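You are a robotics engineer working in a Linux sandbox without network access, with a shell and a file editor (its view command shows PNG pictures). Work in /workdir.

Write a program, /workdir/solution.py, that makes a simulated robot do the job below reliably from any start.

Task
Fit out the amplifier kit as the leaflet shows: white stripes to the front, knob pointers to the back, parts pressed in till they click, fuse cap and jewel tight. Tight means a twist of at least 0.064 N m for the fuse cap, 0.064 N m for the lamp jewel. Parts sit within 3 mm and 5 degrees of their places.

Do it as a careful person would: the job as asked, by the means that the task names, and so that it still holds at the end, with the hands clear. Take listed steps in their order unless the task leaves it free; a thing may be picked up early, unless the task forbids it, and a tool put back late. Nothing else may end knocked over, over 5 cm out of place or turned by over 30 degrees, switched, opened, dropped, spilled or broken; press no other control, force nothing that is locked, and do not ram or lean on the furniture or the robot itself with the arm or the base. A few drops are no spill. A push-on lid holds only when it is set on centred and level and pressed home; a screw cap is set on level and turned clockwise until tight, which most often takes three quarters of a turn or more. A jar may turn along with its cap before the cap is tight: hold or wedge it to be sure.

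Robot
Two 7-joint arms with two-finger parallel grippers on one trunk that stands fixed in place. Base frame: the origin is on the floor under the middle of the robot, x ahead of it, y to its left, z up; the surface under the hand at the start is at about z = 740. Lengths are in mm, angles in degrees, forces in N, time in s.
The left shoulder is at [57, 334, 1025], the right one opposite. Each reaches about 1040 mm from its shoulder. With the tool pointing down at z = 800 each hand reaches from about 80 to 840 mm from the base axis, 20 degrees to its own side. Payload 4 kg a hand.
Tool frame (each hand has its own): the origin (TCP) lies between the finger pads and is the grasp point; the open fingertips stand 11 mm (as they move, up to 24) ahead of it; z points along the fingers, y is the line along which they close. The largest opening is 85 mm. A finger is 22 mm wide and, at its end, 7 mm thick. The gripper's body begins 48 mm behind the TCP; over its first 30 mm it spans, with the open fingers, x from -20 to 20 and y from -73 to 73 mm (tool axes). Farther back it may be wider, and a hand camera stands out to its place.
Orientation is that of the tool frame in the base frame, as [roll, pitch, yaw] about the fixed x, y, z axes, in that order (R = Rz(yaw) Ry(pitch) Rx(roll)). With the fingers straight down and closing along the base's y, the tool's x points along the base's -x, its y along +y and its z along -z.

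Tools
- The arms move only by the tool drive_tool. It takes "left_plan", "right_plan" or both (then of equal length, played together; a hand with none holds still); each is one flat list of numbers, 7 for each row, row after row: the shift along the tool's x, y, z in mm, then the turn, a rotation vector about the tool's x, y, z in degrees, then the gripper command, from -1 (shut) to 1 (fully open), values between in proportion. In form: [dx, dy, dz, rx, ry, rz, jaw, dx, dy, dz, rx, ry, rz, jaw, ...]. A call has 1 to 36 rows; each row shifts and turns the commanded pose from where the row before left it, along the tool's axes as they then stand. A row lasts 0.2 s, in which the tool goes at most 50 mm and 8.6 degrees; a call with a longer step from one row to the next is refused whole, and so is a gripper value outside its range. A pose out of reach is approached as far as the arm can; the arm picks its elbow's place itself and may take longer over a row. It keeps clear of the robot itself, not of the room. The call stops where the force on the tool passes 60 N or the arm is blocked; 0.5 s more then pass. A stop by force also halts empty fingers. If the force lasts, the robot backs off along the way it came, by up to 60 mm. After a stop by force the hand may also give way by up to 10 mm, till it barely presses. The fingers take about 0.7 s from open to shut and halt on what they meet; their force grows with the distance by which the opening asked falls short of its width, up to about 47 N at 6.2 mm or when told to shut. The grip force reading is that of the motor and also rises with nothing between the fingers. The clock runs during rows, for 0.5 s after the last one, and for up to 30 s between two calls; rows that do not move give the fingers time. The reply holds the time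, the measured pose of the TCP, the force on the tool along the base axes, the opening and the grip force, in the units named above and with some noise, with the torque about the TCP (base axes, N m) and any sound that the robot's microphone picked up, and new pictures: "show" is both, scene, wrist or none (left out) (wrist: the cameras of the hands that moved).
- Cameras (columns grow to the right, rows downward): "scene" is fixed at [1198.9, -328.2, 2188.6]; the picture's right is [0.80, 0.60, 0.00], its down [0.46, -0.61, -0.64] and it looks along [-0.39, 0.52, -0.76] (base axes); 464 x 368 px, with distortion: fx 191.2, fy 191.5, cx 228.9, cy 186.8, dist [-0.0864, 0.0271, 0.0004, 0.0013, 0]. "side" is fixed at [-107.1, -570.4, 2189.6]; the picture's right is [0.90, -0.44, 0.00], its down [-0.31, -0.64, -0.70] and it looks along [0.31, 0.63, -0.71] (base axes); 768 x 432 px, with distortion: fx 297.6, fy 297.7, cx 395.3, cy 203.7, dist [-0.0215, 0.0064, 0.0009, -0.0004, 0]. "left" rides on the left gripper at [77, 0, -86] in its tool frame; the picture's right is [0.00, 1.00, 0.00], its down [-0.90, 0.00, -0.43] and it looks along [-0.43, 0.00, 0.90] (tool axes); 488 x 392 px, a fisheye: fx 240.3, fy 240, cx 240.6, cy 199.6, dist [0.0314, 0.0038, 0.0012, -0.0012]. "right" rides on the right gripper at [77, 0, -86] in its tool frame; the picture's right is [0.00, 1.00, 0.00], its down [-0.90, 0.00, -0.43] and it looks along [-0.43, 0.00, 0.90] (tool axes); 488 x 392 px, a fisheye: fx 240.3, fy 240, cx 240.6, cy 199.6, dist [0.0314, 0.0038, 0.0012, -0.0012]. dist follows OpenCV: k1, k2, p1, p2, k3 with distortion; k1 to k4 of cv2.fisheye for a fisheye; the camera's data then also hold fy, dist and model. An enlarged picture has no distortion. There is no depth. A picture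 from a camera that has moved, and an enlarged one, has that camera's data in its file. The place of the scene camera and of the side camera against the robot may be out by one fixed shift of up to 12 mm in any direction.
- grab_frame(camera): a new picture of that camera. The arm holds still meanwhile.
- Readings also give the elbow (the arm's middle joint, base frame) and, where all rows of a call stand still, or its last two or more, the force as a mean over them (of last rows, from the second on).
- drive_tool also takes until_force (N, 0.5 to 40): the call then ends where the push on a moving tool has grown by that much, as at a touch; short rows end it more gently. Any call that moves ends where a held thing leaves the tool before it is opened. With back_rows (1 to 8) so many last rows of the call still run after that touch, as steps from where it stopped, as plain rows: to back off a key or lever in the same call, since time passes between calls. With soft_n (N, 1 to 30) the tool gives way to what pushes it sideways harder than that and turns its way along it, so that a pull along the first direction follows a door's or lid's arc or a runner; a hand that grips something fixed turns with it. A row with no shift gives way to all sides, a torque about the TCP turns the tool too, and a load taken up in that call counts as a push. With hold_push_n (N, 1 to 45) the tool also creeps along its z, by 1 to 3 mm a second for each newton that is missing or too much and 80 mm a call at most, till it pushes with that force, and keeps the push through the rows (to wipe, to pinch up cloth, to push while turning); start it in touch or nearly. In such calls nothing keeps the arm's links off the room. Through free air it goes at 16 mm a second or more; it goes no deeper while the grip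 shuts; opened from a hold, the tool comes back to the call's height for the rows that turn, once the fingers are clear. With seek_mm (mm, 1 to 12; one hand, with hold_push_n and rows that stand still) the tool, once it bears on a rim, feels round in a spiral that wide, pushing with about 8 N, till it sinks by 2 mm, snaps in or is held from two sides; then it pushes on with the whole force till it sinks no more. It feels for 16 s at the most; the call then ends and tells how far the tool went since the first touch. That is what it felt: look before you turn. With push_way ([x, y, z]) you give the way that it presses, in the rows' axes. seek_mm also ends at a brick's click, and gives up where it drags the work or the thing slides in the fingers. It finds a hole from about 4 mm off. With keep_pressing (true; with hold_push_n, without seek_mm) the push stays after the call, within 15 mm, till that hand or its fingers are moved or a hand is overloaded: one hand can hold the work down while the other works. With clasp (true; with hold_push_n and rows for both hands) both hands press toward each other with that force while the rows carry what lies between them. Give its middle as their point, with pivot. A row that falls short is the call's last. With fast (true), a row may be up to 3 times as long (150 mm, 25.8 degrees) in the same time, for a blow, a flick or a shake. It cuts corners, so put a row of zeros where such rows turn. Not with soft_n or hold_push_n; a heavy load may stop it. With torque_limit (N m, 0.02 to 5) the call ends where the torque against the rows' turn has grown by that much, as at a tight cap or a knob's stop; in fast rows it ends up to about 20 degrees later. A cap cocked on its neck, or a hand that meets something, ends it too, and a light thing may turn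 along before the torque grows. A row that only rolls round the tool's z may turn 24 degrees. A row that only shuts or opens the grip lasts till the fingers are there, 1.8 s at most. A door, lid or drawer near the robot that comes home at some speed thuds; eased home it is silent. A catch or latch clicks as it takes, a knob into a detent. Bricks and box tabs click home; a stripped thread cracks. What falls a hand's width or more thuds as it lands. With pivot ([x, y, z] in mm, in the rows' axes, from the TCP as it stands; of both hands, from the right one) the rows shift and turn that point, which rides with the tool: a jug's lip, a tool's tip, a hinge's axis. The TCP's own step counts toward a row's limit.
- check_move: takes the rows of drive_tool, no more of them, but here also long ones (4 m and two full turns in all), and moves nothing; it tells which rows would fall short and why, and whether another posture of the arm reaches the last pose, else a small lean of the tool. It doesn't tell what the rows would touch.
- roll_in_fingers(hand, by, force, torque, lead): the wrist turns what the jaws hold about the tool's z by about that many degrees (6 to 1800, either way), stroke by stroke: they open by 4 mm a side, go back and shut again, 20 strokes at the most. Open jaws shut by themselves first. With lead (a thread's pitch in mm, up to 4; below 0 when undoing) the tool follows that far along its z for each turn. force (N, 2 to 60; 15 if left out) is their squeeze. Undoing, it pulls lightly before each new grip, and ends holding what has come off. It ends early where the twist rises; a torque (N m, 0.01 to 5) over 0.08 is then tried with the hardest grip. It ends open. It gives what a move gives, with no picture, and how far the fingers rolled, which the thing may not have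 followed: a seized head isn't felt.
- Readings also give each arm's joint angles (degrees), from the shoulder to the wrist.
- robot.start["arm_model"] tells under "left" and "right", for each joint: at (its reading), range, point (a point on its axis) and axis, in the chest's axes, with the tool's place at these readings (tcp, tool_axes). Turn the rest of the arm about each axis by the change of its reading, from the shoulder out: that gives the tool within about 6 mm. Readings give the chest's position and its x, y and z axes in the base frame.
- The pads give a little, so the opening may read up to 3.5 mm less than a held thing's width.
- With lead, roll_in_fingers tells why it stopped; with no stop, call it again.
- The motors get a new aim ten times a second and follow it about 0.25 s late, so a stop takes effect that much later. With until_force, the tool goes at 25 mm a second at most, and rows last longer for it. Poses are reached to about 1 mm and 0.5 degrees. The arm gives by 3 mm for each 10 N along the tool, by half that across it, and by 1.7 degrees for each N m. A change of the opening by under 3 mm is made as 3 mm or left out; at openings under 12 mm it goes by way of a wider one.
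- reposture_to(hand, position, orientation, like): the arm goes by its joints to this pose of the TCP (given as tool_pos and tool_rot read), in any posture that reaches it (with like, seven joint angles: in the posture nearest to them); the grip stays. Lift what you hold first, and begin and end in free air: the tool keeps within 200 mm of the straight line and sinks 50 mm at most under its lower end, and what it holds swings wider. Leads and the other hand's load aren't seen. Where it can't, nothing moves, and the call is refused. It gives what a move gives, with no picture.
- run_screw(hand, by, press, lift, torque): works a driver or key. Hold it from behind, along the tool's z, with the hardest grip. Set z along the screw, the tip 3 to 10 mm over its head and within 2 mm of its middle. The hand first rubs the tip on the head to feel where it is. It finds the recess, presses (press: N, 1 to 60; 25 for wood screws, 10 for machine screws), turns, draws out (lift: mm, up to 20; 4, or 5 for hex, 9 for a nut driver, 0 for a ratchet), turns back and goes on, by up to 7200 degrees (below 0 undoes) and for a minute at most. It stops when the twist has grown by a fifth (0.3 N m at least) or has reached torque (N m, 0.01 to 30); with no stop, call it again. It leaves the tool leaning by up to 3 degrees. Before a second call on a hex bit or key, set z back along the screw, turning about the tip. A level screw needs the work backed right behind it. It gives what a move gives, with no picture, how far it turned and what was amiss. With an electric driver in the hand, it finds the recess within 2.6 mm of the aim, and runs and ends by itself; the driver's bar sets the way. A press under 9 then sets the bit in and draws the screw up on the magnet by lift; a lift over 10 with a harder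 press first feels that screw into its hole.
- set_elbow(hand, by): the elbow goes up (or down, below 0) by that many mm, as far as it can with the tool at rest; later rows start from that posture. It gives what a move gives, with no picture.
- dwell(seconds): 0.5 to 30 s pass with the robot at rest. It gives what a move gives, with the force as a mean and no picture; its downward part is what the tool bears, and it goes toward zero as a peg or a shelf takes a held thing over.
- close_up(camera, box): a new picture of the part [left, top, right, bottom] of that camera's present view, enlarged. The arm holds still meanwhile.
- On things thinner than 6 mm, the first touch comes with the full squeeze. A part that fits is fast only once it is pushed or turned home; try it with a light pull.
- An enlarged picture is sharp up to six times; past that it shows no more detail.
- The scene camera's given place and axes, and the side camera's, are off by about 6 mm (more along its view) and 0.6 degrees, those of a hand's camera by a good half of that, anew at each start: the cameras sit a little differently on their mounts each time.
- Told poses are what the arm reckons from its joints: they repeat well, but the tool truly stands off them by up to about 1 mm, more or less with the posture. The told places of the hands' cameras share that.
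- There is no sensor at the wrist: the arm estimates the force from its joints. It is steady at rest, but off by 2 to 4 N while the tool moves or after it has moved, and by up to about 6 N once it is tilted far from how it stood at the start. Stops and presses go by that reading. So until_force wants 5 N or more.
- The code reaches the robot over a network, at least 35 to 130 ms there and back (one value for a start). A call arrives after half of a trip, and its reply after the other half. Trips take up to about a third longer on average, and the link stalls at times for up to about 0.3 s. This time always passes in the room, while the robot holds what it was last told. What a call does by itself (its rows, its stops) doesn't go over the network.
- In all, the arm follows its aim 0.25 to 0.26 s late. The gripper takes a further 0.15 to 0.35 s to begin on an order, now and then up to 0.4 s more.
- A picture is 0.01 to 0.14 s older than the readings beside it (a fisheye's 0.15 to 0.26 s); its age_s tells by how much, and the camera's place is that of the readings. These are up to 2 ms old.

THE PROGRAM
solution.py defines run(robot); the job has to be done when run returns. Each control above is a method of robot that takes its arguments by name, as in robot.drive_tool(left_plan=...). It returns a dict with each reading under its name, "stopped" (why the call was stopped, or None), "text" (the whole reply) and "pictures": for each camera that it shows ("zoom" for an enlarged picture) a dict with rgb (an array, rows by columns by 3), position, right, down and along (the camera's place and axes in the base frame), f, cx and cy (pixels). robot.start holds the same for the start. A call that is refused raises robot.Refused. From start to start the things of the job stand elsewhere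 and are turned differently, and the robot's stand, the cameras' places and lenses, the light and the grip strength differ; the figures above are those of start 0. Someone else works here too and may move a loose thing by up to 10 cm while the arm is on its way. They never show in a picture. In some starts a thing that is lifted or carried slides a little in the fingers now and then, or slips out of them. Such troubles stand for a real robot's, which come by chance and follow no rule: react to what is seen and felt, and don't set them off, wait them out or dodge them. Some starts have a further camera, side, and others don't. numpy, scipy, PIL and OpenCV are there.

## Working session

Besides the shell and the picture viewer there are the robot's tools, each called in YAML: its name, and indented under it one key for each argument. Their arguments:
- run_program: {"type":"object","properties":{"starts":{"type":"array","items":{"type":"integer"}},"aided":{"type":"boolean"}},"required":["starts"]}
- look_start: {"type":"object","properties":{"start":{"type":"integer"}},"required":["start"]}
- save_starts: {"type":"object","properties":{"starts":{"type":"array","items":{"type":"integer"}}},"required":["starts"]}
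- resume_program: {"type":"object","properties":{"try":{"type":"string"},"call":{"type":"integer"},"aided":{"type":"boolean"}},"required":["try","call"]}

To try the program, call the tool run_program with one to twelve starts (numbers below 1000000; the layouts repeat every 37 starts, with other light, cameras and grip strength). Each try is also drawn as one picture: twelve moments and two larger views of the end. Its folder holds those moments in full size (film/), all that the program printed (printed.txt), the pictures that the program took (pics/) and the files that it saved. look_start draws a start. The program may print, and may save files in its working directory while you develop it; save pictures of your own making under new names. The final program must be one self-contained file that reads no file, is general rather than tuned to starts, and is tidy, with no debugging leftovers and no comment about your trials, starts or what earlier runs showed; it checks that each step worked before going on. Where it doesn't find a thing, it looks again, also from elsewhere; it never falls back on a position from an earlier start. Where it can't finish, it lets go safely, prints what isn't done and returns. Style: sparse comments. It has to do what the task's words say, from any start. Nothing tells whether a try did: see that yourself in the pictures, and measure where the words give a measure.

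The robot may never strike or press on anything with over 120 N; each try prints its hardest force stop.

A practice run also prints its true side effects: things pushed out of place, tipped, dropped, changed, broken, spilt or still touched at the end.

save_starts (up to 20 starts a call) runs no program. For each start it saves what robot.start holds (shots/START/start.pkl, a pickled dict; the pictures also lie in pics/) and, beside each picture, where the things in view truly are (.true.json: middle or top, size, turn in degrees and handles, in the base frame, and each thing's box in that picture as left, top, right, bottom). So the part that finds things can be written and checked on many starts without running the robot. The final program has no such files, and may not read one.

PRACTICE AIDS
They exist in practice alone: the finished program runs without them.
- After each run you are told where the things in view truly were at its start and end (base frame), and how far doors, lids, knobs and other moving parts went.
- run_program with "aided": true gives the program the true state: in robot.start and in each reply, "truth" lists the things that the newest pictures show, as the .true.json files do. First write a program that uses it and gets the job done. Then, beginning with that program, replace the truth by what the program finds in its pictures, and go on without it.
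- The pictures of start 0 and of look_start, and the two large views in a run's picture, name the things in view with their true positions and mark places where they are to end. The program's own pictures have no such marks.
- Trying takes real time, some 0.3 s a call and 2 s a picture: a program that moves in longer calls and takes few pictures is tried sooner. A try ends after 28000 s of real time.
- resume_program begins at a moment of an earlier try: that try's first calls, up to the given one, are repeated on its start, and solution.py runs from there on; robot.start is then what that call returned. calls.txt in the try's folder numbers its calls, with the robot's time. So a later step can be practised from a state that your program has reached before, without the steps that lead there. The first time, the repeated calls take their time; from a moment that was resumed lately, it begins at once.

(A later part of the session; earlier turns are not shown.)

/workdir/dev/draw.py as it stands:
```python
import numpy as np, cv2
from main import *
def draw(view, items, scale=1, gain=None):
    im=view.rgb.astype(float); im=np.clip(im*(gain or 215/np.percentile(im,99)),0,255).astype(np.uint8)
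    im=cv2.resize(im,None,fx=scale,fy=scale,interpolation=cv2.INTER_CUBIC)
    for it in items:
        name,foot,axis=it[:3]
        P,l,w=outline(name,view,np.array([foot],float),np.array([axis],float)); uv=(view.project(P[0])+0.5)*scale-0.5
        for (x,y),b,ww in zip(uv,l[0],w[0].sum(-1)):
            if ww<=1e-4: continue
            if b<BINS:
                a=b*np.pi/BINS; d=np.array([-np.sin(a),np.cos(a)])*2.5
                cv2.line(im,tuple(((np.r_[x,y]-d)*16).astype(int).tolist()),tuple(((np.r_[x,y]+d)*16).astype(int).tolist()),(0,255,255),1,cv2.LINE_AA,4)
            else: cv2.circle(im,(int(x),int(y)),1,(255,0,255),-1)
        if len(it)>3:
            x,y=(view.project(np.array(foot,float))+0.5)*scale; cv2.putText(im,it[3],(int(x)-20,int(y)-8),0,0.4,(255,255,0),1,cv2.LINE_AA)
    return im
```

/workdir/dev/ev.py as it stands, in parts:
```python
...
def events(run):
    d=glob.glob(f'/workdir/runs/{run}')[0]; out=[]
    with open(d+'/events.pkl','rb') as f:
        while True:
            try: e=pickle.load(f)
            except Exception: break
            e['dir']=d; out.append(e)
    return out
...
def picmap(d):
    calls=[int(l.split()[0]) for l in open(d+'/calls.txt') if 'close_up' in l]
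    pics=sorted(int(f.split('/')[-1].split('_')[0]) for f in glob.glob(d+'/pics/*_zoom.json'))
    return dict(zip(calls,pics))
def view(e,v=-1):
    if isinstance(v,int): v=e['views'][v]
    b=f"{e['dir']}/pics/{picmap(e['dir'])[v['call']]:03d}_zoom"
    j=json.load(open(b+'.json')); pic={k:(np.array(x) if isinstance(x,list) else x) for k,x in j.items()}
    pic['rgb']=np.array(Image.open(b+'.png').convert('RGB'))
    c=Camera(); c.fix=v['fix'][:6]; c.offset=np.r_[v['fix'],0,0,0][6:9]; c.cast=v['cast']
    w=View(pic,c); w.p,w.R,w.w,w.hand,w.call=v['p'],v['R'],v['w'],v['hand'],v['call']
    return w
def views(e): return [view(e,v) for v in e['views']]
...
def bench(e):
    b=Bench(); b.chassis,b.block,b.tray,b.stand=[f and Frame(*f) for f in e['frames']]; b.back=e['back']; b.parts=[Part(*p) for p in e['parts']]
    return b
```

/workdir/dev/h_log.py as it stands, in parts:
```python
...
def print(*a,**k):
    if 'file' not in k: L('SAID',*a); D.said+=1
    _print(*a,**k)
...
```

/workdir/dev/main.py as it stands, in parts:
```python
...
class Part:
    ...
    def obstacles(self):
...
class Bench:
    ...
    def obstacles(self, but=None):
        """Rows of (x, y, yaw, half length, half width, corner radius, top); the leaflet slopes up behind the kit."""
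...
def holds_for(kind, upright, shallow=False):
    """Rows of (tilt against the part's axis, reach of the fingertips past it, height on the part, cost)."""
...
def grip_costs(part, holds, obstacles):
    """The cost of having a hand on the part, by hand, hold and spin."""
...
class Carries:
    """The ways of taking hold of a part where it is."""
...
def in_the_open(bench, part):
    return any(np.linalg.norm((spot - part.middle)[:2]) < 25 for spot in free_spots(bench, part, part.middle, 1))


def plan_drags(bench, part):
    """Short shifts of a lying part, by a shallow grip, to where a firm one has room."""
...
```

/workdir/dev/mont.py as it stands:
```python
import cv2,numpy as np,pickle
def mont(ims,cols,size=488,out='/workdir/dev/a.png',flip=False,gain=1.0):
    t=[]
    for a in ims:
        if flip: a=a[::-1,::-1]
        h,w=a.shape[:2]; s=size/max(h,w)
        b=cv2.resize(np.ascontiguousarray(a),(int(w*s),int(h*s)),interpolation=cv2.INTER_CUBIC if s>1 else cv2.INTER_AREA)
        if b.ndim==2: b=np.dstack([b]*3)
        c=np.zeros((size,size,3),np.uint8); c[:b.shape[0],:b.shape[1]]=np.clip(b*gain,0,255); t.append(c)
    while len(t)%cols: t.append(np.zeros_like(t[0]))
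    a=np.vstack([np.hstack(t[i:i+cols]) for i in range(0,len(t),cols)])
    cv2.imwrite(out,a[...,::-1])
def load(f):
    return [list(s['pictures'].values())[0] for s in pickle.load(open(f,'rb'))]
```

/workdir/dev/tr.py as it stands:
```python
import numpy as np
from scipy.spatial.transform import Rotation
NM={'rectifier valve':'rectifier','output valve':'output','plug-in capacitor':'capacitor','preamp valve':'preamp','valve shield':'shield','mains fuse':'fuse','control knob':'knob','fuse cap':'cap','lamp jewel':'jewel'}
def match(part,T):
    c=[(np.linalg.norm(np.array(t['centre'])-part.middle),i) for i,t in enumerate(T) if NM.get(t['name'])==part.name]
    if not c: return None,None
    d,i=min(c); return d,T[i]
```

run_program:
  starts: [111,112,119,120,122,126,132,135]
  aided: true

```text
start 111: the program ran to its end; ended at 1685 s after 962 calls; force stops 0; side effects: none; picture: runs/044_start111/film.png
truly, at the start (base frame, mm): amplifier chassis middle [559.0, 22.0, 799.0], turned -90.0 degrees; output valve middle [708.0, 417.0, 795.0], turned -66.0 degrees; output valve middle [717.0, 286.0, 795.0], turned -121.0 degrees; rectifier valve middle [713.0, 352.0, 797.0], turned -36.0 degrees; plug-in capacitor middle [660.0, 479.0, 777.0], turned 90.0 degrees; plug-in capacitor middle [652.0, 281.0, 782.0], turned -56.0 degrees; preamp valve middle [647.0, 347.0, 781.0], turned -136.0 degrees; preamp valve middle [568.0, 530.0, 754.0], turned -110.0 degrees; preamp valve middle [581.0, 342.0, 781.0], turned -46.0 degrees; preamp valve middle [586.0, 276.0, 781.0], turned -111.0 degrees; valve shield middle [714.0, -234.0, 786.0], turned -89.0 degrees; valve shield middle [715.0, -300.0, 786.0], turned -89.0 degrees; valve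 shield middle [716.0, -366.0, 786.0], turned -89.0 degrees; valve shield middle [650.0, -366.0, 786.0], turned -89.0 degrees; control knob middle [650.0, -230.0, 755.0], turned -64.0 degrees; control knob middle [660.0, -272.0, 755.0], turned -129.0 degrees
truly, at the end (base frame, mm): amplifier chassis middle [559.0, 22.0, 799.0], turned -90.0 degrees; output valve middle [623.0, 22.0, 847.0], turned -92.0 degrees; output valve middle [623.0, -50.0, 847.0], turned -93.0 degrees; rectifier valve middle [624.0, 94.0, 850.0], turned -90.0 degrees; plug-in capacitor middle [550.0, -138.0, 835.0], turned -91.0 degrees; plug-in capacitor middle [552.0, 182.0, 835.0], turned -91.0 degrees; preamp valve middle [555.0, 52.0, 834.0], turned -90.0 degrees; preamp valve middle [554.0, -68.0, 834.0], turned -90.0 degrees; preamp valve middle [556.0, 112.0, 834.0], turned -91.0 degrees; preamp valve middle [555.0, -8.0, 834.0], turned -91.0 degrees; valve shield middle [554.0, -68.0, 836.0], turned 95.0 degrees; valve shield middle [556.0, 112.0, 836.0], turned 125.0 degrees; valve shield middle [555.0, -8.0, 836.0], turned 91.0 degrees; valve shield middle [555.0, 52.0, 836.0], turned 92.0 degrees; control knob middle [492.0, -67.0, 807.0], turned -92.0 degrees; control knob middle [494.0, 113.0, 807.0], turned -91.0 degrees
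capacitor: FORCED lift at [661. 479. 847.]
preamp: it is not where it was
shield: FORCED lift at [ 714. -234.  845.]
cap: FORCED lift at [ 583. -325.  837.]
knob: FORCED lift at [ 617. -281.  837.]

start 112: the program ran to its end; ended at 2815 s after 1602 calls; force stops 0; side effects: none; picture: runs/044_start112/film.png
truly, at the start (base frame, mm): amplifier chassis middle [604.0, 70.0, 799.0], turned -92.0 degrees; output valve middle [726.0, 481.0, 795.0], turned -70.0 degrees; output valve middle [726.0, 349.0, 795.0], turned -125.0 degrees; rectifier valve middle [726.0, 415.0, 797.0], turned -40.0 degrees; plug-in capacitor middle [660.0, 481.0, 782.0], turned -105.0 degrees; plug-in capacitor middle [660.0, 349.0, 782.0], turned -60.0 degrees; preamp valve middle [660.0, 415.0, 781.0], turned -140.0 degrees; preamp valve middle [540.0, 552.0, 754.0], turned -140.0 degrees; preamp valve middle [594.0, 415.0, 781.0], turned -50.0 degrees; preamp valve middle [594.0, 349.0, 781.0], turned -115.0 degrees; valve shield middle [726.0, -189.0, 786.0], turned -90.0 degrees; valve shield middle [726.0, -255.0, 786.0], turned -90.0 degrees; valve shield middle [726.0, -321.0, 786.0], turned -90.0 degrees; valve shield middle [660.0, -321.0, 786.0], turned -90.0 degrees; control knob middle [662.0, -185.0, 755.0], turned -65.0 degrees; control knob middle [672.0, -227.0, 755.0], turned -130.0 degrees
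truly, at the end (base frame, mm): amplifier chassis middle [604.0, 70.0, 799.0], turned -92.0 degrees; output valve middle [668.0, 67.0, 847.0], turned -91.0 degrees; output valve middle [665.0, -5.0, 847.0], turned -95.0 degrees; rectifier valve middle [670.0, 139.0, 850.0], turned -92.0 degrees; plug-in capacitor middle [590.0, -90.0, 835.0], turned -91.0 degrees; plug-in capacitor middle [602.0, 230.0, 835.0], turned -92.0 degrees; preamp valve middle [601.0, 100.0, 834.0], turned -93.0 degrees; preamp valve middle [597.0, -20.0, 834.0], turned -93.0 degrees; preamp valve middle [603.0, 160.0, 834.0], turned -93.0 degrees; preamp valve middle [599.0, 40.0, 834.0], turned -90.0 degrees; valve shield middle [718.0, -132.0, 765.0], turned 152.0 degrees; valve shield middle [603.0, 160.0, 836.0], turned -173.0 degrees; valve shield middle [599.0, 40.0, 836.0], turned 90.0 degrees; valve shield middle [601.0, 100.0, 836.0], turned 143.0 degrees; control knob middle [541.0, 162.0, 807.0], turned -91.0 degrees; control knob middle [539.0, 102.0, 807.0], turned -92.0 degrees
output: FORCED lift at [726. 480. 871.]
preamp: FORCED transit at [565. 469. 941.]
shield: FORCED lift at [ 725. -189.  845.]
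shield: no grip reaches it
shield: no grip reaches it
shield: no grip reaches it
shield: no grip reaches it
shield: no grip reaches it
shield: no grip reaches it
jewel: FORCED transit at [ 573. -244.  940.]
jewel: none is to be seen
jewel: none is to be seen
jewel: none is to be seen
jewel: none is to be seen
jewel: none is to be seen
jewel: none is to be seen
knob: it is not where it was
Not done: the shield at 90, -4 mm on the chassis
Not done: the jewel at 162, -70 mm on the chassis

start 119: the program ran to its end; ended at 2257 s after 1273 calls; force stops 0; side effects: none; picture: runs/044_start119/film.png
truly, at the start (base frame, mm): amplifier chassis middle [525.0, -117.0, 799.0], turned -174.0 degrees; mains fuse middle [596.0, -290.0, 762.0], turned -89.0 degrees; output valve middle [726.0, 381.0, 795.0], turned -70.0 degrees; output valve middle [726.0, 249.0, 795.0], turned -125.0 degrees; rectifier valve middle [726.0, 315.0, 797.0], turned -40.0 degrees; plug-in capacitor middle [660.0, 381.0, 782.0], turned -105.0 degrees; plug-in capacitor middle [660.0, 249.0, 782.0], turned -60.0 degrees; preamp valve middle [623.0, 464.0, 754.0], turned -21.0 degrees; preamp valve middle [507.0, 531.0, 754.0], turned -55.0 degrees; preamp valve middle [594.0, 315.0, 781.0], turned -50.0 degrees; preamp valve middle [594.0, 249.0, 781.0], turned -115.0 degrees; valve shield middle [728.0, -289.0, 786.0], turned -89.0 degrees; valve shield middle [729.0, -355.0, 786.0], turned -89.0 degrees; valve shield middle [729.0, -421.0, 786.0], turned -89.0 degrees; valve shield middle [663.0, -422.0, 786.0], turned -89.0 degrees; control knob middle [664.0, -286.0, 755.0], turned -64.0 degrees
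truly, at the end (base frame, mm): amplifier chassis middle [525.0, -117.0, 799.0], turned -174.0 degrees; mains fuse middle [678.0, -30.0, 812.0], turned 165.0 degrees; output valve middle [532.0, -181.0, 847.0], turned -175.0 degrees; output valve middle [461.0, -188.0, 847.0], turned -177.0 degrees; rectifier valve middle [604.0, -173.0, 849.0], turned -174.0 degrees; plug-in capacitor middle [366.0, -126.0, 835.0], turned -173.0 degrees; plug-in capacitor middle [684.0, -92.0, 835.0], turned -174.0 degrees; preamp valve middle [436.0, -123.0, 834.0], turned -174.0 degrees; preamp valve middle [495.0, -116.0, 834.0], turned -173.0 degrees; preamp valve middle [615.0, -103.0, 834.0], turned -175.0 degrees; preamp valve middle [555.0, -110.0, 834.0], turned -174.0 degrees; valve shield middle [495.0, -116.0, 836.0], turned 19.0 degrees; valve shield middle [615.0, -103.0, 836.0], turned 48.0 degrees; valve shield middle [436.0, -123.0, 836.0], turned 6.0 degrees; valve shield middle [555.0, -110.0, 836.0], turned 8.0 degrees; control knob middle [488.0, -55.0, 807.0], turned -173.0 degrees
rectifier: FORCED lift at [727. 315. 875.]
capacitor: FORCED transit at [570. 224. 938.]
capacitor: it does not go in
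preamp: FORCED transit at [601. 186. 937.]
shield: the right hand was stopped: stopped in row 8 (right hand): the held thing left the tool; the commanded pose is now the measured one
knob: FORCED transit at [ 621. -202.  941.]

start 120: the program ran to its end; ended at 1702 s after 995 calls; force stops 0; side effects: none; picture: runs/044_start120/film.png
truly, at the start (base frame, mm): amplifier chassis middle [571.0, -104.0, 799.0], turned -20.0 degrees; mains fuse middle [579.0, -326.0, 762.0], turned -88.0 degrees; output valve middle [723.0, 325.0, 795.0], turned -69.0 degrees; output valve middle [726.0, 193.0, 795.0], turned -124.0 degrees; rectifier valve middle [724.0, 259.0, 797.0], turned -39.0 degrees; plug-in capacitor middle [657.0, 323.0, 782.0], turned -104.0 degrees; plug-in capacitor middle [660.0, 191.0, 782.0], turned -59.0 degrees; preamp valve middle [658.0, 257.0, 781.0], turned -139.0 degrees; preamp valve middle [591.0, 321.0, 781.0], turned -79.0 degrees; preamp valve middle [593.0, 255.0, 781.0], turned -49.0 degrees; preamp valve middle [594.0, 189.0, 781.0], turned -114.0 degrees; valve shield middle [711.0, -321.0, 786.0], turned -88.0 degrees; valve shield middle [713.0, -387.0, 786.0], turned -88.0 degrees; valve shield middle [716.0, -453.0, 786.0], turned -88.0 degrees; valve shield middle [650.0, -455.0, 786.0], turned -88.0 degrees; control knob middle [647.0, -319.0, 755.0], turned -63.0 degrees
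truly, at the end (base frame, mm): amplifier chassis middle [571.0, -104.0, 799.0], turned -20.0 degrees; mains fuse middle [395.0, -113.0, 812.0], turned -14.0 degrees; output valve middle [593.0, -44.0, 847.0], turned -20.0 degrees; output valve middle [660.0, -69.0, 847.0], turned -21.0 degrees; rectifier valve middle [525.0, -19.0, 850.0], turned -21.0 degrees; plug-in capacitor middle [718.0, -168.0, 835.0], turned -20.0 degrees; plug-in capacitor middle [418.0, -56.0, 835.0], turned -21.0 degrees; preamp valve middle [485.0, -76.0, 834.0], turned -21.0 degrees; preamp valve middle [541.0, -97.0, 834.0], turned -20.0 degrees; preamp valve middle [597.0, -118.0, 834.0], turned -20.0 degrees; preamp valve middle [653.0, -139.0, 834.0], turned -23.0 degrees; valve shield middle [541.0, -97.0, 836.0], turned 155.0 degrees; valve shield middle [485.0, -76.0, 836.0], turned -143.0 degrees; valve shield middle [653.0, -139.0, 836.0], turned 154.0 degrees; valve shield middle [597.0, -118.0, 836.0], turned 160.0 degrees; control knob middle [632.0, -197.0, 807.0], turned -21.0 degrees
rectifier: FORCED transit at [608.  96. 941.]
output: FORCED lift at [726. 192. 875.]
cap: FORCED lift at [ 583. -414.  834.]
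knob: FORCED lift at [ 645. -319.  836.]

start 122: the program ran to its end; ended at 1648 s after 988 calls; force stops 0; side effects: none; picture: runs/044_start122/film.png
truly, at the start (base frame, mm): amplifier chassis middle [519.0, 75.0, 799.0], turned 7.0 degrees; output valve middle [725.0, 386.0, 795.0], turned -69.0 degrees; output valve middle [728.0, 254.0, 795.0], turned -124.0 degrees; rectifier valve middle [726.0, 320.0, 797.0], turned -39.0 degrees; plug-in capacitor middle [659.0, 384.0, 782.0], turned -104.0 degrees; plug-in capacitor middle [662.0, 252.0, 782.0], turned -59.0 degrees; preamp valve middle [660.0, 318.0, 781.0], turned -139.0 degrees; preamp valve middle [593.0, 383.0, 781.0], turned -79.0 degrees; preamp valve middle [594.0, 317.0, 781.0], turned -49.0 degrees; preamp valve middle [596.0, 251.0, 781.0], turned -114.0 degrees; valve shield middle [760.0, -263.0, 786.0], turned -89.0 degrees; valve shield middle [761.0, -329.0, 786.0], turned -89.0 degrees; valve shield middle [762.0, -395.0, 786.0], turned -89.0 degrees; valve shield middle [696.0, -395.0, 786.0], turned -89.0 degrees; control knob middle [696.0, -259.0, 755.0], turned -64.0 degrees; control knob middle [707.0, -301.0, 755.0], turned -129.0 degrees
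truly, at the end (base frame, mm): amplifier chassis middle [520.0, 75.0, 799.0], turned 7.0 degrees; output valve middle [512.0, 138.0, 847.0], turned 6.0 degrees; output valve middle [583.0, 147.0, 847.0], turned 7.0 degrees; rectifier valve middle [440.0, 129.0, 850.0], turned 7.0 degrees; plug-in capacitor middle [679.0, 86.0, 835.0], turned 6.0 degrees; plug-in capacitor middle [362.0, 47.0, 835.0], turned 6.0 degrees; preamp valve middle [550.0, 74.0, 834.0], turned 7.0 degrees; preamp valve middle [490.0, 67.0, 834.0], turned 7.0 degrees; preamp valve middle [431.0, 60.0, 834.0], turned 8.0 degrees; preamp valve middle [609.0, 81.0, 834.0], turned 6.0 degrees; valve shield middle [550.0, 74.0, 836.0], turned 56.0 degrees; valve shield middle [490.0, 67.0, 836.0], turned 78.0 degrees; valve shield middle [609.0, 81.0, 836.0], turned -26.0 degrees; valve shield middle [431.0, 60.0, 836.0], turned -173.0 degrees; control knob middle [617.0, 20.0, 807.0], turned 5.0 degrees; control knob middle [557.0, 13.0, 807.0], turned 6.0 degrees
output: FORCED lift at [728. 253. 873.]
preamp: FORCED lift at [596. 251. 859.]
shield: FORCED lift at [ 761. -262.  859.]
cap: it is not where it was
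knob: FORCED lift at [ 696. -259.  835.]

start 126: the program ran to its end; ended at 1994 s after 1193 calls; force stops 0; side effects: none; picture: runs/044_start126/film.png
truly, at the start (base frame, mm): amplifier chassis middle [685.0, 35.0, 799.0], turned 80.0 degrees; output valve middle [773.0, 444.0, 795.0], turned -67.0 degrees; output valve middle [781.0, 312.0, 795.0], turned -122.0 degrees; rectifier valve middle [777.0, 378.0, 797.0], turned -37.0 degrees; plug-in capacitor middle [708.0, 440.0, 782.0], turned -102.0 degrees; plug-in capacitor middle [716.0, 308.0, 782.0], turned -57.0 degrees; preamp valve middle [712.0, 374.0, 781.0], turned -137.0 degrees; preamp valve middle [642.0, 436.0, 781.0], turned -77.0 degrees; preamp valve middle [646.0, 370.0, 781.0], turned -47.0 degrees; preamp valve middle [650.0, 304.0, 781.0], turned -112.0 degrees; valve shield middle [786.0, -251.0, 786.0], turned -95.0 degrees; valve shield middle [781.0, -317.0, 786.0], turned -95.0 degrees; valve shield middle [775.0, -383.0, 786.0], turned -95.0 degrees; valve shield middle [709.0, -377.0, 786.0], turned -95.0 degrees; control knob middle [723.0, -242.0, 755.0], turned -70.0 degrees; control knob middle [729.0, -284.0, 755.0], turned -135.0 degrees
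truly, at the end (base frame, mm): amplifier chassis middle [685.0, 35.0, 799.0], turned 80.0 degrees; output valve middle [622.0, 45.0, 847.0], turned 80.0 degrees; output valve middle [634.0, 116.0, 847.0], turned 81.0 degrees; rectifier valve middle [610.0, -26.0, 850.0], turned 80.0 degrees; plug-in capacitor middle [666.0, -124.0, 835.0], turned 80.0 degrees; plug-in capacitor middle [719.0, 191.0, 835.0], turned 81.0 degrees; preamp valve middle [674.0, -55.0, 834.0], turned 80.0 degrees; preamp valve middle [694.0, 64.0, 834.0], turned 78.0 degrees; preamp valve middle [684.0, 4.0, 834.0], turned 80.0 degrees; preamp valve middle [704.0, 123.0, 834.0], turned 79.0 degrees; valve shield middle [704.0, 123.0, 836.0], turned -104.0 degrees; valve shield middle [694.0, 64.0, 836.0], turned -105.0 degrees; valve shield middle [684.0, 4.0, 836.0], turned -74.0 degrees; valve shield middle [674.0, -55.0, 836.0], turned -109.0 degrees; control knob middle [765.0, 112.0, 807.0], turned 81.0 degrees; control knob middle [755.0, 53.0, 807.0], turned 81.0 degrees
rectifier: FORCED lift at [778. 378. 875.]
output: FORCED lift at [782. 312. 865.]
shield: FORCED lift at [ 709. -376.  862.]
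cap: it is not where it was

start 132: the program ran to its end; ended at 1739 s after 1000 calls; force stops 0; side effects: none; picture: runs/044_start132/film.png
truly, at the start (base frame, mm): amplifier chassis middle [508.0, -152.0, 799.0], turned 176.0 degrees; mains fuse middle [531.0, -346.0, 762.0], turned -86.0 degrees; output valve middle [676.0, 331.0, 795.0], turned -70.0 degrees; output valve middle [676.0, 199.0, 795.0], turned -125.0 degrees; rectifier valve middle [676.0, 265.0, 797.0], turned -40.0 degrees; plug-in capacitor middle [610.0, 331.0, 782.0], turned -105.0 degrees; plug-in capacitor middle [610.0, 199.0, 782.0], turned -60.0 degrees; preamp valve middle [610.0, 265.0, 781.0], turned -140.0 degrees; preamp valve middle [544.0, 331.0, 781.0], turned -80.0 degrees; preamp valve middle [544.0, 265.0, 781.0], turned -50.0 degrees; preamp valve middle [525.0, 144.0, 754.0], turned -91.0 degrees; valve shield middle [663.0, -336.0, 786.0], turned -86.0 degrees; valve shield middle [668.0, -402.0, 786.0], turned -86.0 degrees; valve shield middle [675.0, -476.0, 786.0], turned -38.0 degrees; valve shield middle [607.0, -472.0, 786.0], turned -86.0 degrees; control knob middle [599.0, -337.0, 755.0], turned -61.0 degrees
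truly, at the end (base frame, mm): amplifier chassis middle [508.0, -152.0, 799.0], turned 176.0 degrees; mains fuse middle [675.0, -95.0, 812.0], turned -144.0 degrees; output valve middle [503.0, -216.0, 847.0], turned 175.0 degrees; output valve middle [431.0, -210.0, 847.0], turned 175.0 degrees; rectifier valve middle [575.0, -221.0, 850.0], turned 176.0 degrees; plug-in capacitor middle [668.0, -156.0, 835.0], turned 175.0 degrees; plug-in capacitor middle [349.0, -132.0, 835.0], turned 176.0 degrees; preamp valve middle [478.0, -146.0, 834.0], turned 177.0 degrees; preamp valve middle [538.0, -150.0, 834.0], turned 176.0 degrees; preamp valve middle [598.0, -155.0, 834.0], turned 175.0 degrees; preamp valve middle [419.0, -141.0, 834.0], turned 176.0 degrees; valve shield middle [538.0, -150.0, 836.0], turned 0.0 degrees; valve shield middle [598.0, -155.0, 836.0], turned 36.0 degrees; valve shield middle [419.0, -141.0, 836.0], turned 52.0 degrees; valve shield middle [478.0, -146.0, 836.0], turned -9.0 degrees; control knob middle [423.0, -79.0, 807.0], turned 175.0 degrees
output: FORCED transit at [604.  75. 935.]
capacitor: FORCED transit at [633.  59. 938.]
preamp: FORCED lift at [544. 265. 839.]
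shield: FORCED lift at [ 677. -475.  851.]

start 135: the program ran to its end; ended at 1884 s after 1086 calls; force stops 0; side effects: none; picture: runs/044_start135/film.png
truly, at the start (base frame, mm): amplifier chassis middle [547.0, 82.0, 799.0], turned -102.0 degrees; output valve middle [676.0, 481.0, 795.0], turned -70.0 degrees; output valve middle [676.0, 349.0, 795.0], turned -125.0 degrees; rectifier valve middle [676.0, 415.0, 797.0], turned -40.0 degrees; plug-in capacitor middle [610.0, 481.0, 782.0], turned -105.0 degrees; plug-in capacitor middle [610.0, 349.0, 782.0], turned -60.0 degrees; preamp valve middle [610.0, 415.0, 781.0], turned -140.0 degrees; preamp valve middle [501.0, 529.0, 754.0], turned 100.0 degrees; preamp valve middle [544.0, 415.0, 781.0], turned -50.0 degrees; preamp valve middle [544.0, 349.0, 781.0], turned -115.0 degrees; valve shield middle [687.0, -189.0, 786.0], turned -86.0 degrees; valve shield middle [692.0, -255.0, 786.0], turned -86.0 degrees; valve shield middle [697.0, -321.0, 786.0], turned -86.0 degrees; valve shield middle [631.0, -326.0, 786.0], turned -86.0 degrees; control knob middle [623.0, -190.0, 755.0], turned -61.0 degrees; control knob middle [636.0, -231.0, 755.0], turned -126.0 degrees
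truly, at the end (base frame, mm): amplifier chassis middle [547.0, 82.0, 799.0], turned -102.0 degrees; output valve middle [609.0, 68.0, 847.0], turned -103.0 degrees; output valve middle [594.0, -2.0, 847.0], turned -102.0 degrees; rectifier valve middle [625.0, 138.0, 850.0], turned -103.0 degrees; plug-in capacitor middle [505.0, -73.0, 835.0], turned -102.0 degrees; plug-in capacitor middle [573.0, 240.0, 835.0], turned -103.0 degrees; preamp valve middle [549.0, 112.0, 834.0], turned -103.0 degrees; preamp valve middle [524.0, -5.0, 834.0], turned -103.0 degrees; preamp valve middle [562.0, 171.0, 834.0], turned -103.0 degrees; preamp valve middle [537.0, 53.0, 834.0], turned -102.0 degrees; valve shield middle [562.0, 171.0, 836.0], turned 143.0 degrees; valve shield middle [549.0, 112.0, 836.0], turned 82.0 degrees; valve shield middle [537.0, 53.0, 836.0], turned 82.0 degrees; valve shield middle [524.0, -5.0, 836.0], turned 162.0 degrees; control knob middle [502.0, 184.0, 807.0], turned -102.0 degrees; control knob middle [476.0, 67.0, 807.0], turned -103.0 degrees
capacitor: FORCED transit at [582. 336. 939.]
shield: FORCED transit at [ 606. -225.  933.]
fuse: FORCED lift at [ 555. -200.  829.]
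fuse: no grip reaches it
fuse: no grip reaches it
fuse: no grip reaches it
fuse: no grip reaches it
fuse: no grip reaches it
fuse: no grip reaches it
jewel: FORCED transit at [ 494. -169.  939.]
Not done: the fuse at -162, -70 mm on the chassis
Not done: the cap at -162, -70 mm on the chassis
```

```bash
cd /workdir; grep -v "   drive\|  aim\|stroke\|  hold\|  reach\|took" runs/044_start112/log.txt | awk '/FORCED lift at \[ 725/{f=1} f' | grep -v "DONE\|set_in\| mark" | cut -c1-170 | head -64; echo; grep -v "   drive\|  aim\|stroke" runs/044_start135/log.txt | grep -A14 "fuse: FORCED" | cut -c1-170
```

```text
 491  868.2 SAID shield: FORCED lift at [ 725. -189.  845.]
 491  868.2 RECOVER
 499  877.8  chassis True Frame(origin=array([602.86,  69.7 ,   0.  ]), yaw=np.float64(-92.1435058112596))
 505  884.0  board tray True Frame(origin=array([ 658.5, -254.4,    0. ]), yaw=np.float64(-0.19999999980001593))
 515  900.3  search ['shield'] 2
 534  932.2  examine shield 0.90->1.14 [ 716.5 -132.1  764.2] [ 0.4   0.9  -0.18] err [-1.5 -0.1 -0.8] tilt 100/100
 534  932.2 LEG knob [ 661. -184.  755.] R [-12.    30.59  37.05] spin 240.0 cost 126 stop [ 480. -225.  740.] [0. 0. 1.] 1252
 557  986.6  examine knob 0.00->1.16 [ 478.2 -224.7  749. ] [0. 0. 1.] err [-1.8  0.3  0. ] tilt 0/0 dyaw -0
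 557  986.6 LEG knob [ 671. -226.  755.] R [ 0.  9. 13.] spin 260.0 cost 123 stop [ 480. -315.  740.] [0. 0. 1.] 1316
 580 1038.0  examine knob 0.00->1.00 [ 477.9 -314.4  749. ] [0. 0. 1.] err [-1.1  0.6  0. ] tilt 0/0 dyaw 0
 580 1038.0 SAID shield: no grip reaches it
 580 1038.0 RECOVER
 599 1082.2  examine shield 0.00->1.16 [ 716.2 -131.8  764.2] [ 0.39  0.9  -0.2 ] err [-1.8  0.2 -0.8] tilt 100/101
 599 1082.2 SAID shield: no grip reaches it
 599 1082.2 RECOVER
 606 1105.4  board tray True Frame(origin=array([ 658.5, -254.4,    0. ]), yaw=np.float64(-0.19999999980001593))
 626 1139.3  examine shield 0.00->1.13 [ 716.5 -131.5  764.5] [ 0.4   0.9  -0.18] err [-1.5  0.5 -0.5] tilt 100/100
 626 1139.3 SAID shield: no grip reaches it
 626 1139.3 RECOVER
 632 1159.2  board tray True Frame(origin=array([ 658.5, -254.4,    0. ]), yaw=np.float64(-0.19999999980001593))
 647 1180.5  examine shield 0.00->1.15 [ 716.3 -131.5  764.2] [ 0.4   0.9  -0.18] err [-1.7  0.5 -0.8] tilt 100/101
 647 1180.5 SAID shield: no grip reaches it
 647 1180.5 RECOVER
 654 1203.3  board tray True Frame(origin=array([ 658.5, -254.4,    0. ]), yaw=np.float64(-0.19999999980001593))
 670 1229.5  examine shield 0.00->1.00 [ 716.3 -131.5  764.8] [ 0.4   0.9  -0.18] err [-1.7  0.5 -0.2] tilt 100/100
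 670 1229.5 SAID shield: no grip reaches it
 670 1229.5 RECOVER
 677 1248.7  chassis True Frame(origin=array([602.86,  69.7 ,   0.  ]), yaw=np.float64(-92.1435058112596))
 701 1302.0  examine shield 0.00->0.84 [ 717.2 -132.1  764.2] [ 0.4   0.9  -0.17] err [-0.8 -0.1 -0.8] tilt 100/100
 701 1302.0 SAID shield: no grip reaches it
 701 1302.0 RECOVER
 709 1328.7  board tray True Frame(origin=array([ 658.5, -254.4,    0. ]), yaw=np.float64(-0.19999999980001593))
 731 1365.7  examine shield 0.00->1.13 [ 716.4 -131.5  764.2] [ 0.4   0.9  -0.18] err [-1.6  0.5 -0.8] tilt 100/101
 731 1365.7 LEG fuse [ 593. -188.  762.] R [36.   10.63 35.51] spin 310.0 cost 25 ('fuse', -162, -70) 1714
 755 1412.5   hemmed [1.8 1.8 0.3]
 758 1416.9 LEG cap [ 593. -276.  764.] R [12. 13. 27.] spin 335.0 cost 5 ('cap', -162, -70) 1834
 776 1458.3 SCREW ('cap', -162, -70)
 873 1632.8 LEG jewel [ 597. -322.  756.] R [24.   15.64 22.29] spin 305.0 cost 21 ('jewel', 162, -70) 2284
 886 1653.7 !!!! thud
 887 1655.2 SAID jewel: FORCED transit at [ 573. -244.  940.]
 887 1655.2 RECOVER
 895 1663.7  board tray True Frame(origin=array([ 658.5, -254.4,    0. ]), yaw=np.float64(-0.19999999980001593))
 902 1674.9  search ['jewel'] 2
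 908 1680.7  examine jewel 0.36->0.14 [ 565.5 -191.5  758. ] [1.   0.06 0.  ] no truth
 949 1728.3  search ['jewel'] 12
 957 1762.8  examine jewel 0.47->0.28 [ 536.  -562.4  752. ] [-0.1   0.99  0.  ] no truth
 964 1776.1  examine jewel 0.41->0.32 [ 587.  -560.1  752. ] [-0.13  0.99  0.  ] no truth
 971 1790.5  examine jewel 0.41->0.47 [ 545.4 -643.6  760.4] [-0.06  0.91  0.42] no truth
 978 1804.2  examine jewel 0.38->0.30 [ 520.7 -583.9  752. ] [0.04 1.   0.  ] no truth
 984 1809.8  examine jewel 0.35->0.39 [ 472.  -549.5  752. ] [-0.99 -0.13  0.  ] no truth
 991 1818.0  search ['jewel'] 2
 997 1824.1  examine jewel 0.35->0.27 [ 649.  -220.8  756. ] [0. 0. 1.] no truth
1038 1870.5  search ['jewel'] 12
1045 1891.8  examine jewel 0.54->0.19 [ 751.9 -557.8  752. ] [-0.09  1.    0.  ] no truth
1052 1898.9  examine jewel 0.40->0.13 [ 759.8 -559.4  750. ] [0. 0. 1.] no truth
1058 1909.0  examine jewel 0.39->0.34 [ 679.4 -556.8  752. ] [0.47 0.89 0.  ] no truth
1064 1915.0  examine jewel 0.39->0.27 [ 806.1 -553.2  752. ] [0.12 0.99 0.  ] no truth
1071 1926.6  examine jewel 0.37->0.13 [ 699.1 -582.3  750. ] [0. 0. 1.] no truth
1079 1945.8  examine jewel 0.35->0.17 [ 802.7 -569.   750. ] [0. 0. 1.] no truth
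1087 1966.2  examine jewel 0.35->0.15 [ 762.4 -560.   750. ] [0. 0. 1.] no truth
1095 1985.9  examine jewel 0.35->0.15 [ 740.3 -563.6  750. ] [0. 0. 1.] no truth
1102 1992.8  examine jewel 0.34->0.15 [ 712.8 -620.7  750. ] [0. 0. 1.] no truth
1102 1992.8 SAID jewel: none is to be seen
1102 1992.8 RECOVER

 653 1209.7 SAID fuse: FORCED lift at [ 555. -200.  829.]
 653 1209.7 RECOVER
 662 1220.7  board tray True Frame(origin=array([ 626.4, -260. ,    0. ]), yaw=np.float64(4.4500000005509355))
 668 1226.4  search ['fuse'] 2
 674 1234.8  examine fuse 1.10->0.88 [ 537.9 -125.7  740.4] [-0.9   0.01  0.44] err [ 5.9 -0.7 -2.6] tilt 90/64
 674 1234.8 LEG knob [ 623. -190.  755.] R [ 0.  9. 13.] spin 75.0 cost 123 stop [ 440. -180.  740.] [0. 0. 1.] 1562
 679 1250.4   reach knob 0.81 moved [ 0.2 -0.8  0. ] err [ 0.  -0.8  0. ] tilt 0/0 dyaw 0
 682 1255.6   took w 19.2
 686 1264.5   hold w 19.2 was err [0.5 1.1 0. ] tilt 0/0 dyaw -0 | turned 0.0
 689 1269.4   set_in True off [0.4 0.7 0.1]
 697 1279.7  examine knob 0.00->0.97 [ 438.5 -179.1  749. ] [0. 0. 1.] err [-0.5 -0.1  0. ] tilt 0/0 dyaw -0
 697 1279.7 SAID fuse: no grip reaches it
 697 1279.7 RECOVER
 703 1289.7  examine fuse 0.00->1.19 [ 531.3 -125.1  743.2] [-1.   -0.01  0.  ] err [-0.7 -0.1  0.1] tilt 90/90
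 703 1289.7 LEG knob [ 438. -179.  749.] L [ 0.  9. 13.] spin 0.0 cost 123 stop [ 320. -180.  740.] [0. 0. 1.] 1633
```

View /workdir/runs/044_start112/film.png

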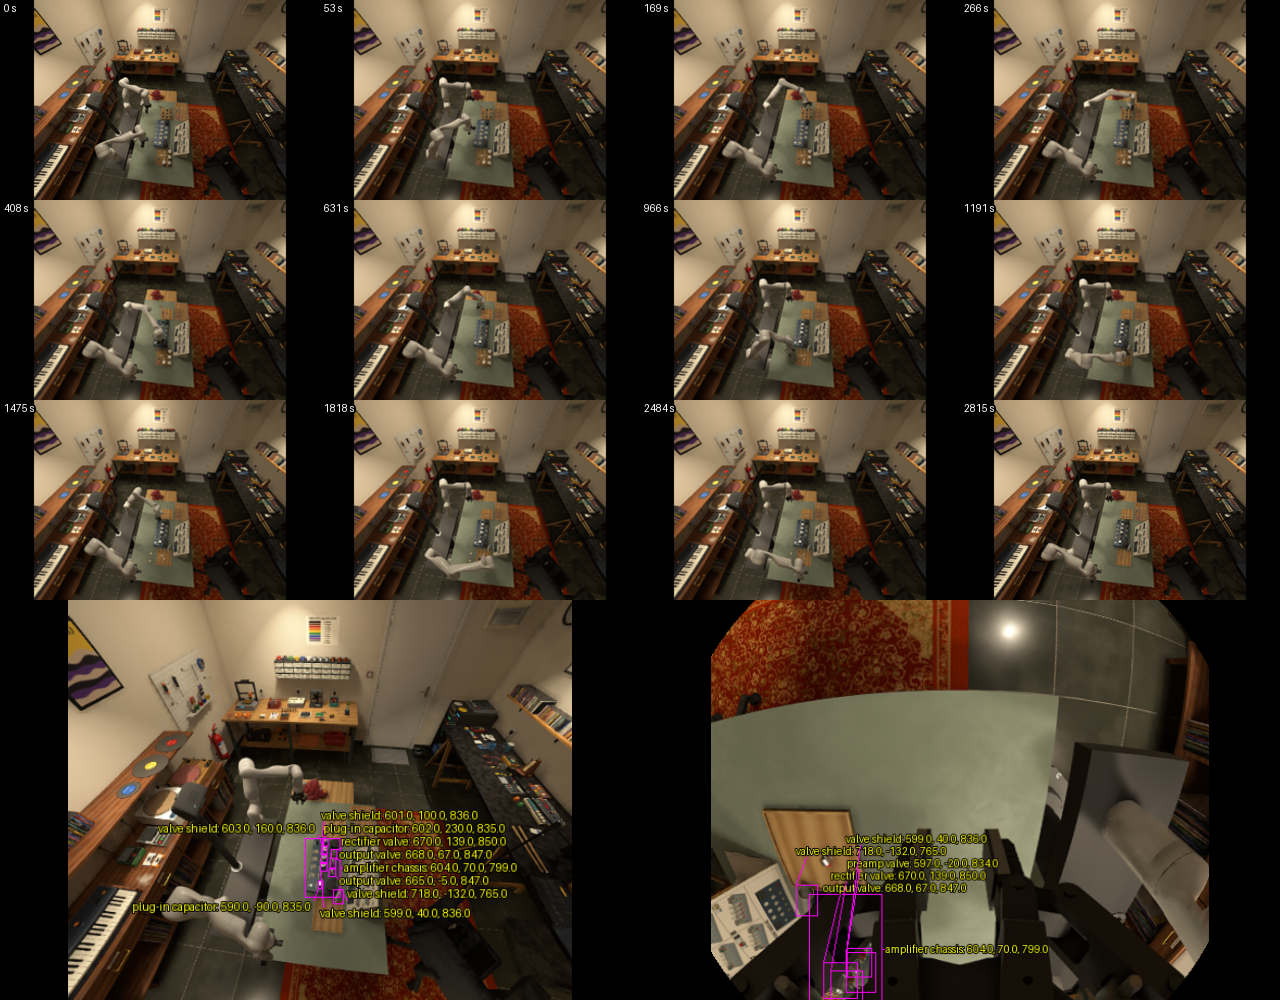

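```bash
cd /workdir && cat > dev/t49.py <<'E'
import sys; sys.path.insert(0,'/workdir/dev')
from ev import *
E=events('044_start112')
e=[e for e in E if e['kind']=='state' and e['call']<=599][-1]; b=bench(e)
p=[p for p in b.parts if p.name=='shield' and not p.home][0]
print(p, b.back, in_the_open(b,p))
obs=b.obstacles(p)
for sh in (False,True):
    c=Carries(p,obs,sh); print(sh,c.costs.min((1,2)),np.isfinite(c.costs).sum())
    holds=holds_for(p.kind,False,sh); print(' noobs',grip_costs(p,holds,obs[:10]).min((1,2)))
print([(round(l.cost),l.goal.foot) for l in plan_drags(b,p)])
ex=[e for e in E if e['kind']=='examine' and e['call']==534][0]
ims=[draw(v,[(p.name,p.foot,p.axis)]) for v in views(ex)[:2]]
mont(ims,2,500)
E
python dev/t49.py; ls runs/044_start112/pics | wc -l;  ls runs/044_start112/film
```

```text
Part(name='shield', foot=array([ 700.36, -167.73,  772.  ]), axis=array([ 0.39,  0.9 , -0.2 ]), mark=None, home=None, fast=False, score=np.float32(1.1578914), failures=()) 785.0222256073638 False
False [inf inf] 0
 noobs [0.32 0.  ]
True [inf inf] 0
 noobs [0. 0.]
718
00_0s.png
01_53s.png
02_169s.png
03_266s.png
04_408s.png
05_631s.png
06_966s.png
07_1191s.png
08_1475s.png
09_1818s.png
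10_2484s.png
11_2815s.pngTraceback (most recent call last):
  File "/workdir/dev/t49.py", line 11, in <module>
    print([(round(l.cost),l.goal.foot) for l in plan_drags(b,p)])
            ~~~~~^^^^^^^^
OverflowError: cannot convert float infinity to integer
```

View /workdir/dev/a.png

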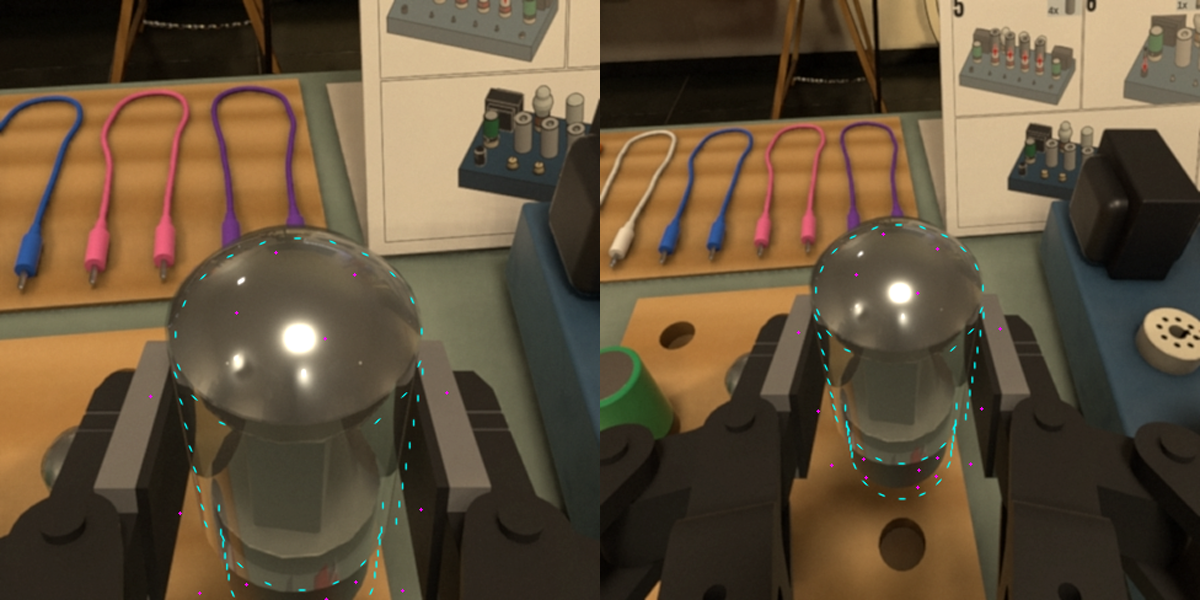

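```bash
cd /workdir && sed -i 's/^print(\[(round.*$//' dev/t49.py && cat >> dev/t49.py <<'E'
holds=holds_for(p.kind,False)
print(np.unique(holds[:,2]))
for k,row in enumerate(obs):
    c=grip_costs(p,holds,[row])
    n=np.isfinite(c).sum()
    if k==0: n0=n
    if n<0.95*n0: print(k,np.round(row),n,'of',n0)
E
python dev/t49.py | tail -14
```

```text
22 [667.  67. -92.   0.   0.  16. 811.] 3741 of 4071
23 [664.  -5. -92.   0.   0.  16. 811.] 2698 of 4071
25 [589. -90. -92.   0.   0.  16. 811.] 3066 of 4071
28 [598.  40. -92.   0.   0.  16. 811.] 3780 of 4071
29 [595. -20. -92.   0.   0.  16. 811.] 3243 of 4071
45 [667.  67.   0.   0.   0.  18. 896.] 3285 of 4071
46 [664.  -5.   0.   0.   0.  18. 896.] 1606 of 4071
48 [589. -90.   0.   0.   0.  16. 872.] 2413 of 4071
53 [598.  40.   0.   0.   0.  14. 870.] 3551 of 4071
54 [598.  40.   0.   0.   0.  14. 829.] 3686 of 4071
55 [595. -20.   0.   0.   0.  14. 870.] 2749 of 4071
56 [595. -20.   0.   0.   0.  14. 829.] 3074 of 4071
58 [600. 100.   0.   0.   0.  18. 876.] 3860 of 4071
59 [598.  40.   0.   0.   0.  18. 876.] 3431 of 4071
```

View /workdir/dev/a.png

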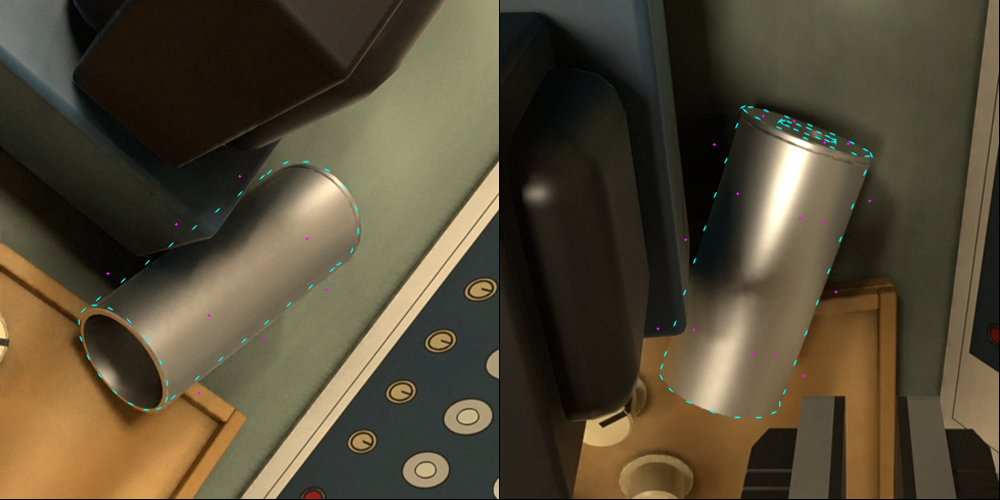

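```bash
cd /workdir && python - <<'E'
import sys; sys.path.insert(0,'dev')
from ev import *
E=events('044_start112')
print(len(picmap(E[0]['dir'])),max(picmap(E[0]['dir'])))
ims=[]
for e in E:
    if e['kind']=='search' and e['call'] in (902,949):
        for v in e['views']:
            try:
                w=view(e,v)
                if e['call']==902 or v['hand']==1: ims.append(w.rgb)
            except KeyError: print('no pic',v['call'])
mont(ims,4,400,gain=1.3)
E
```

```text
355 1600
```

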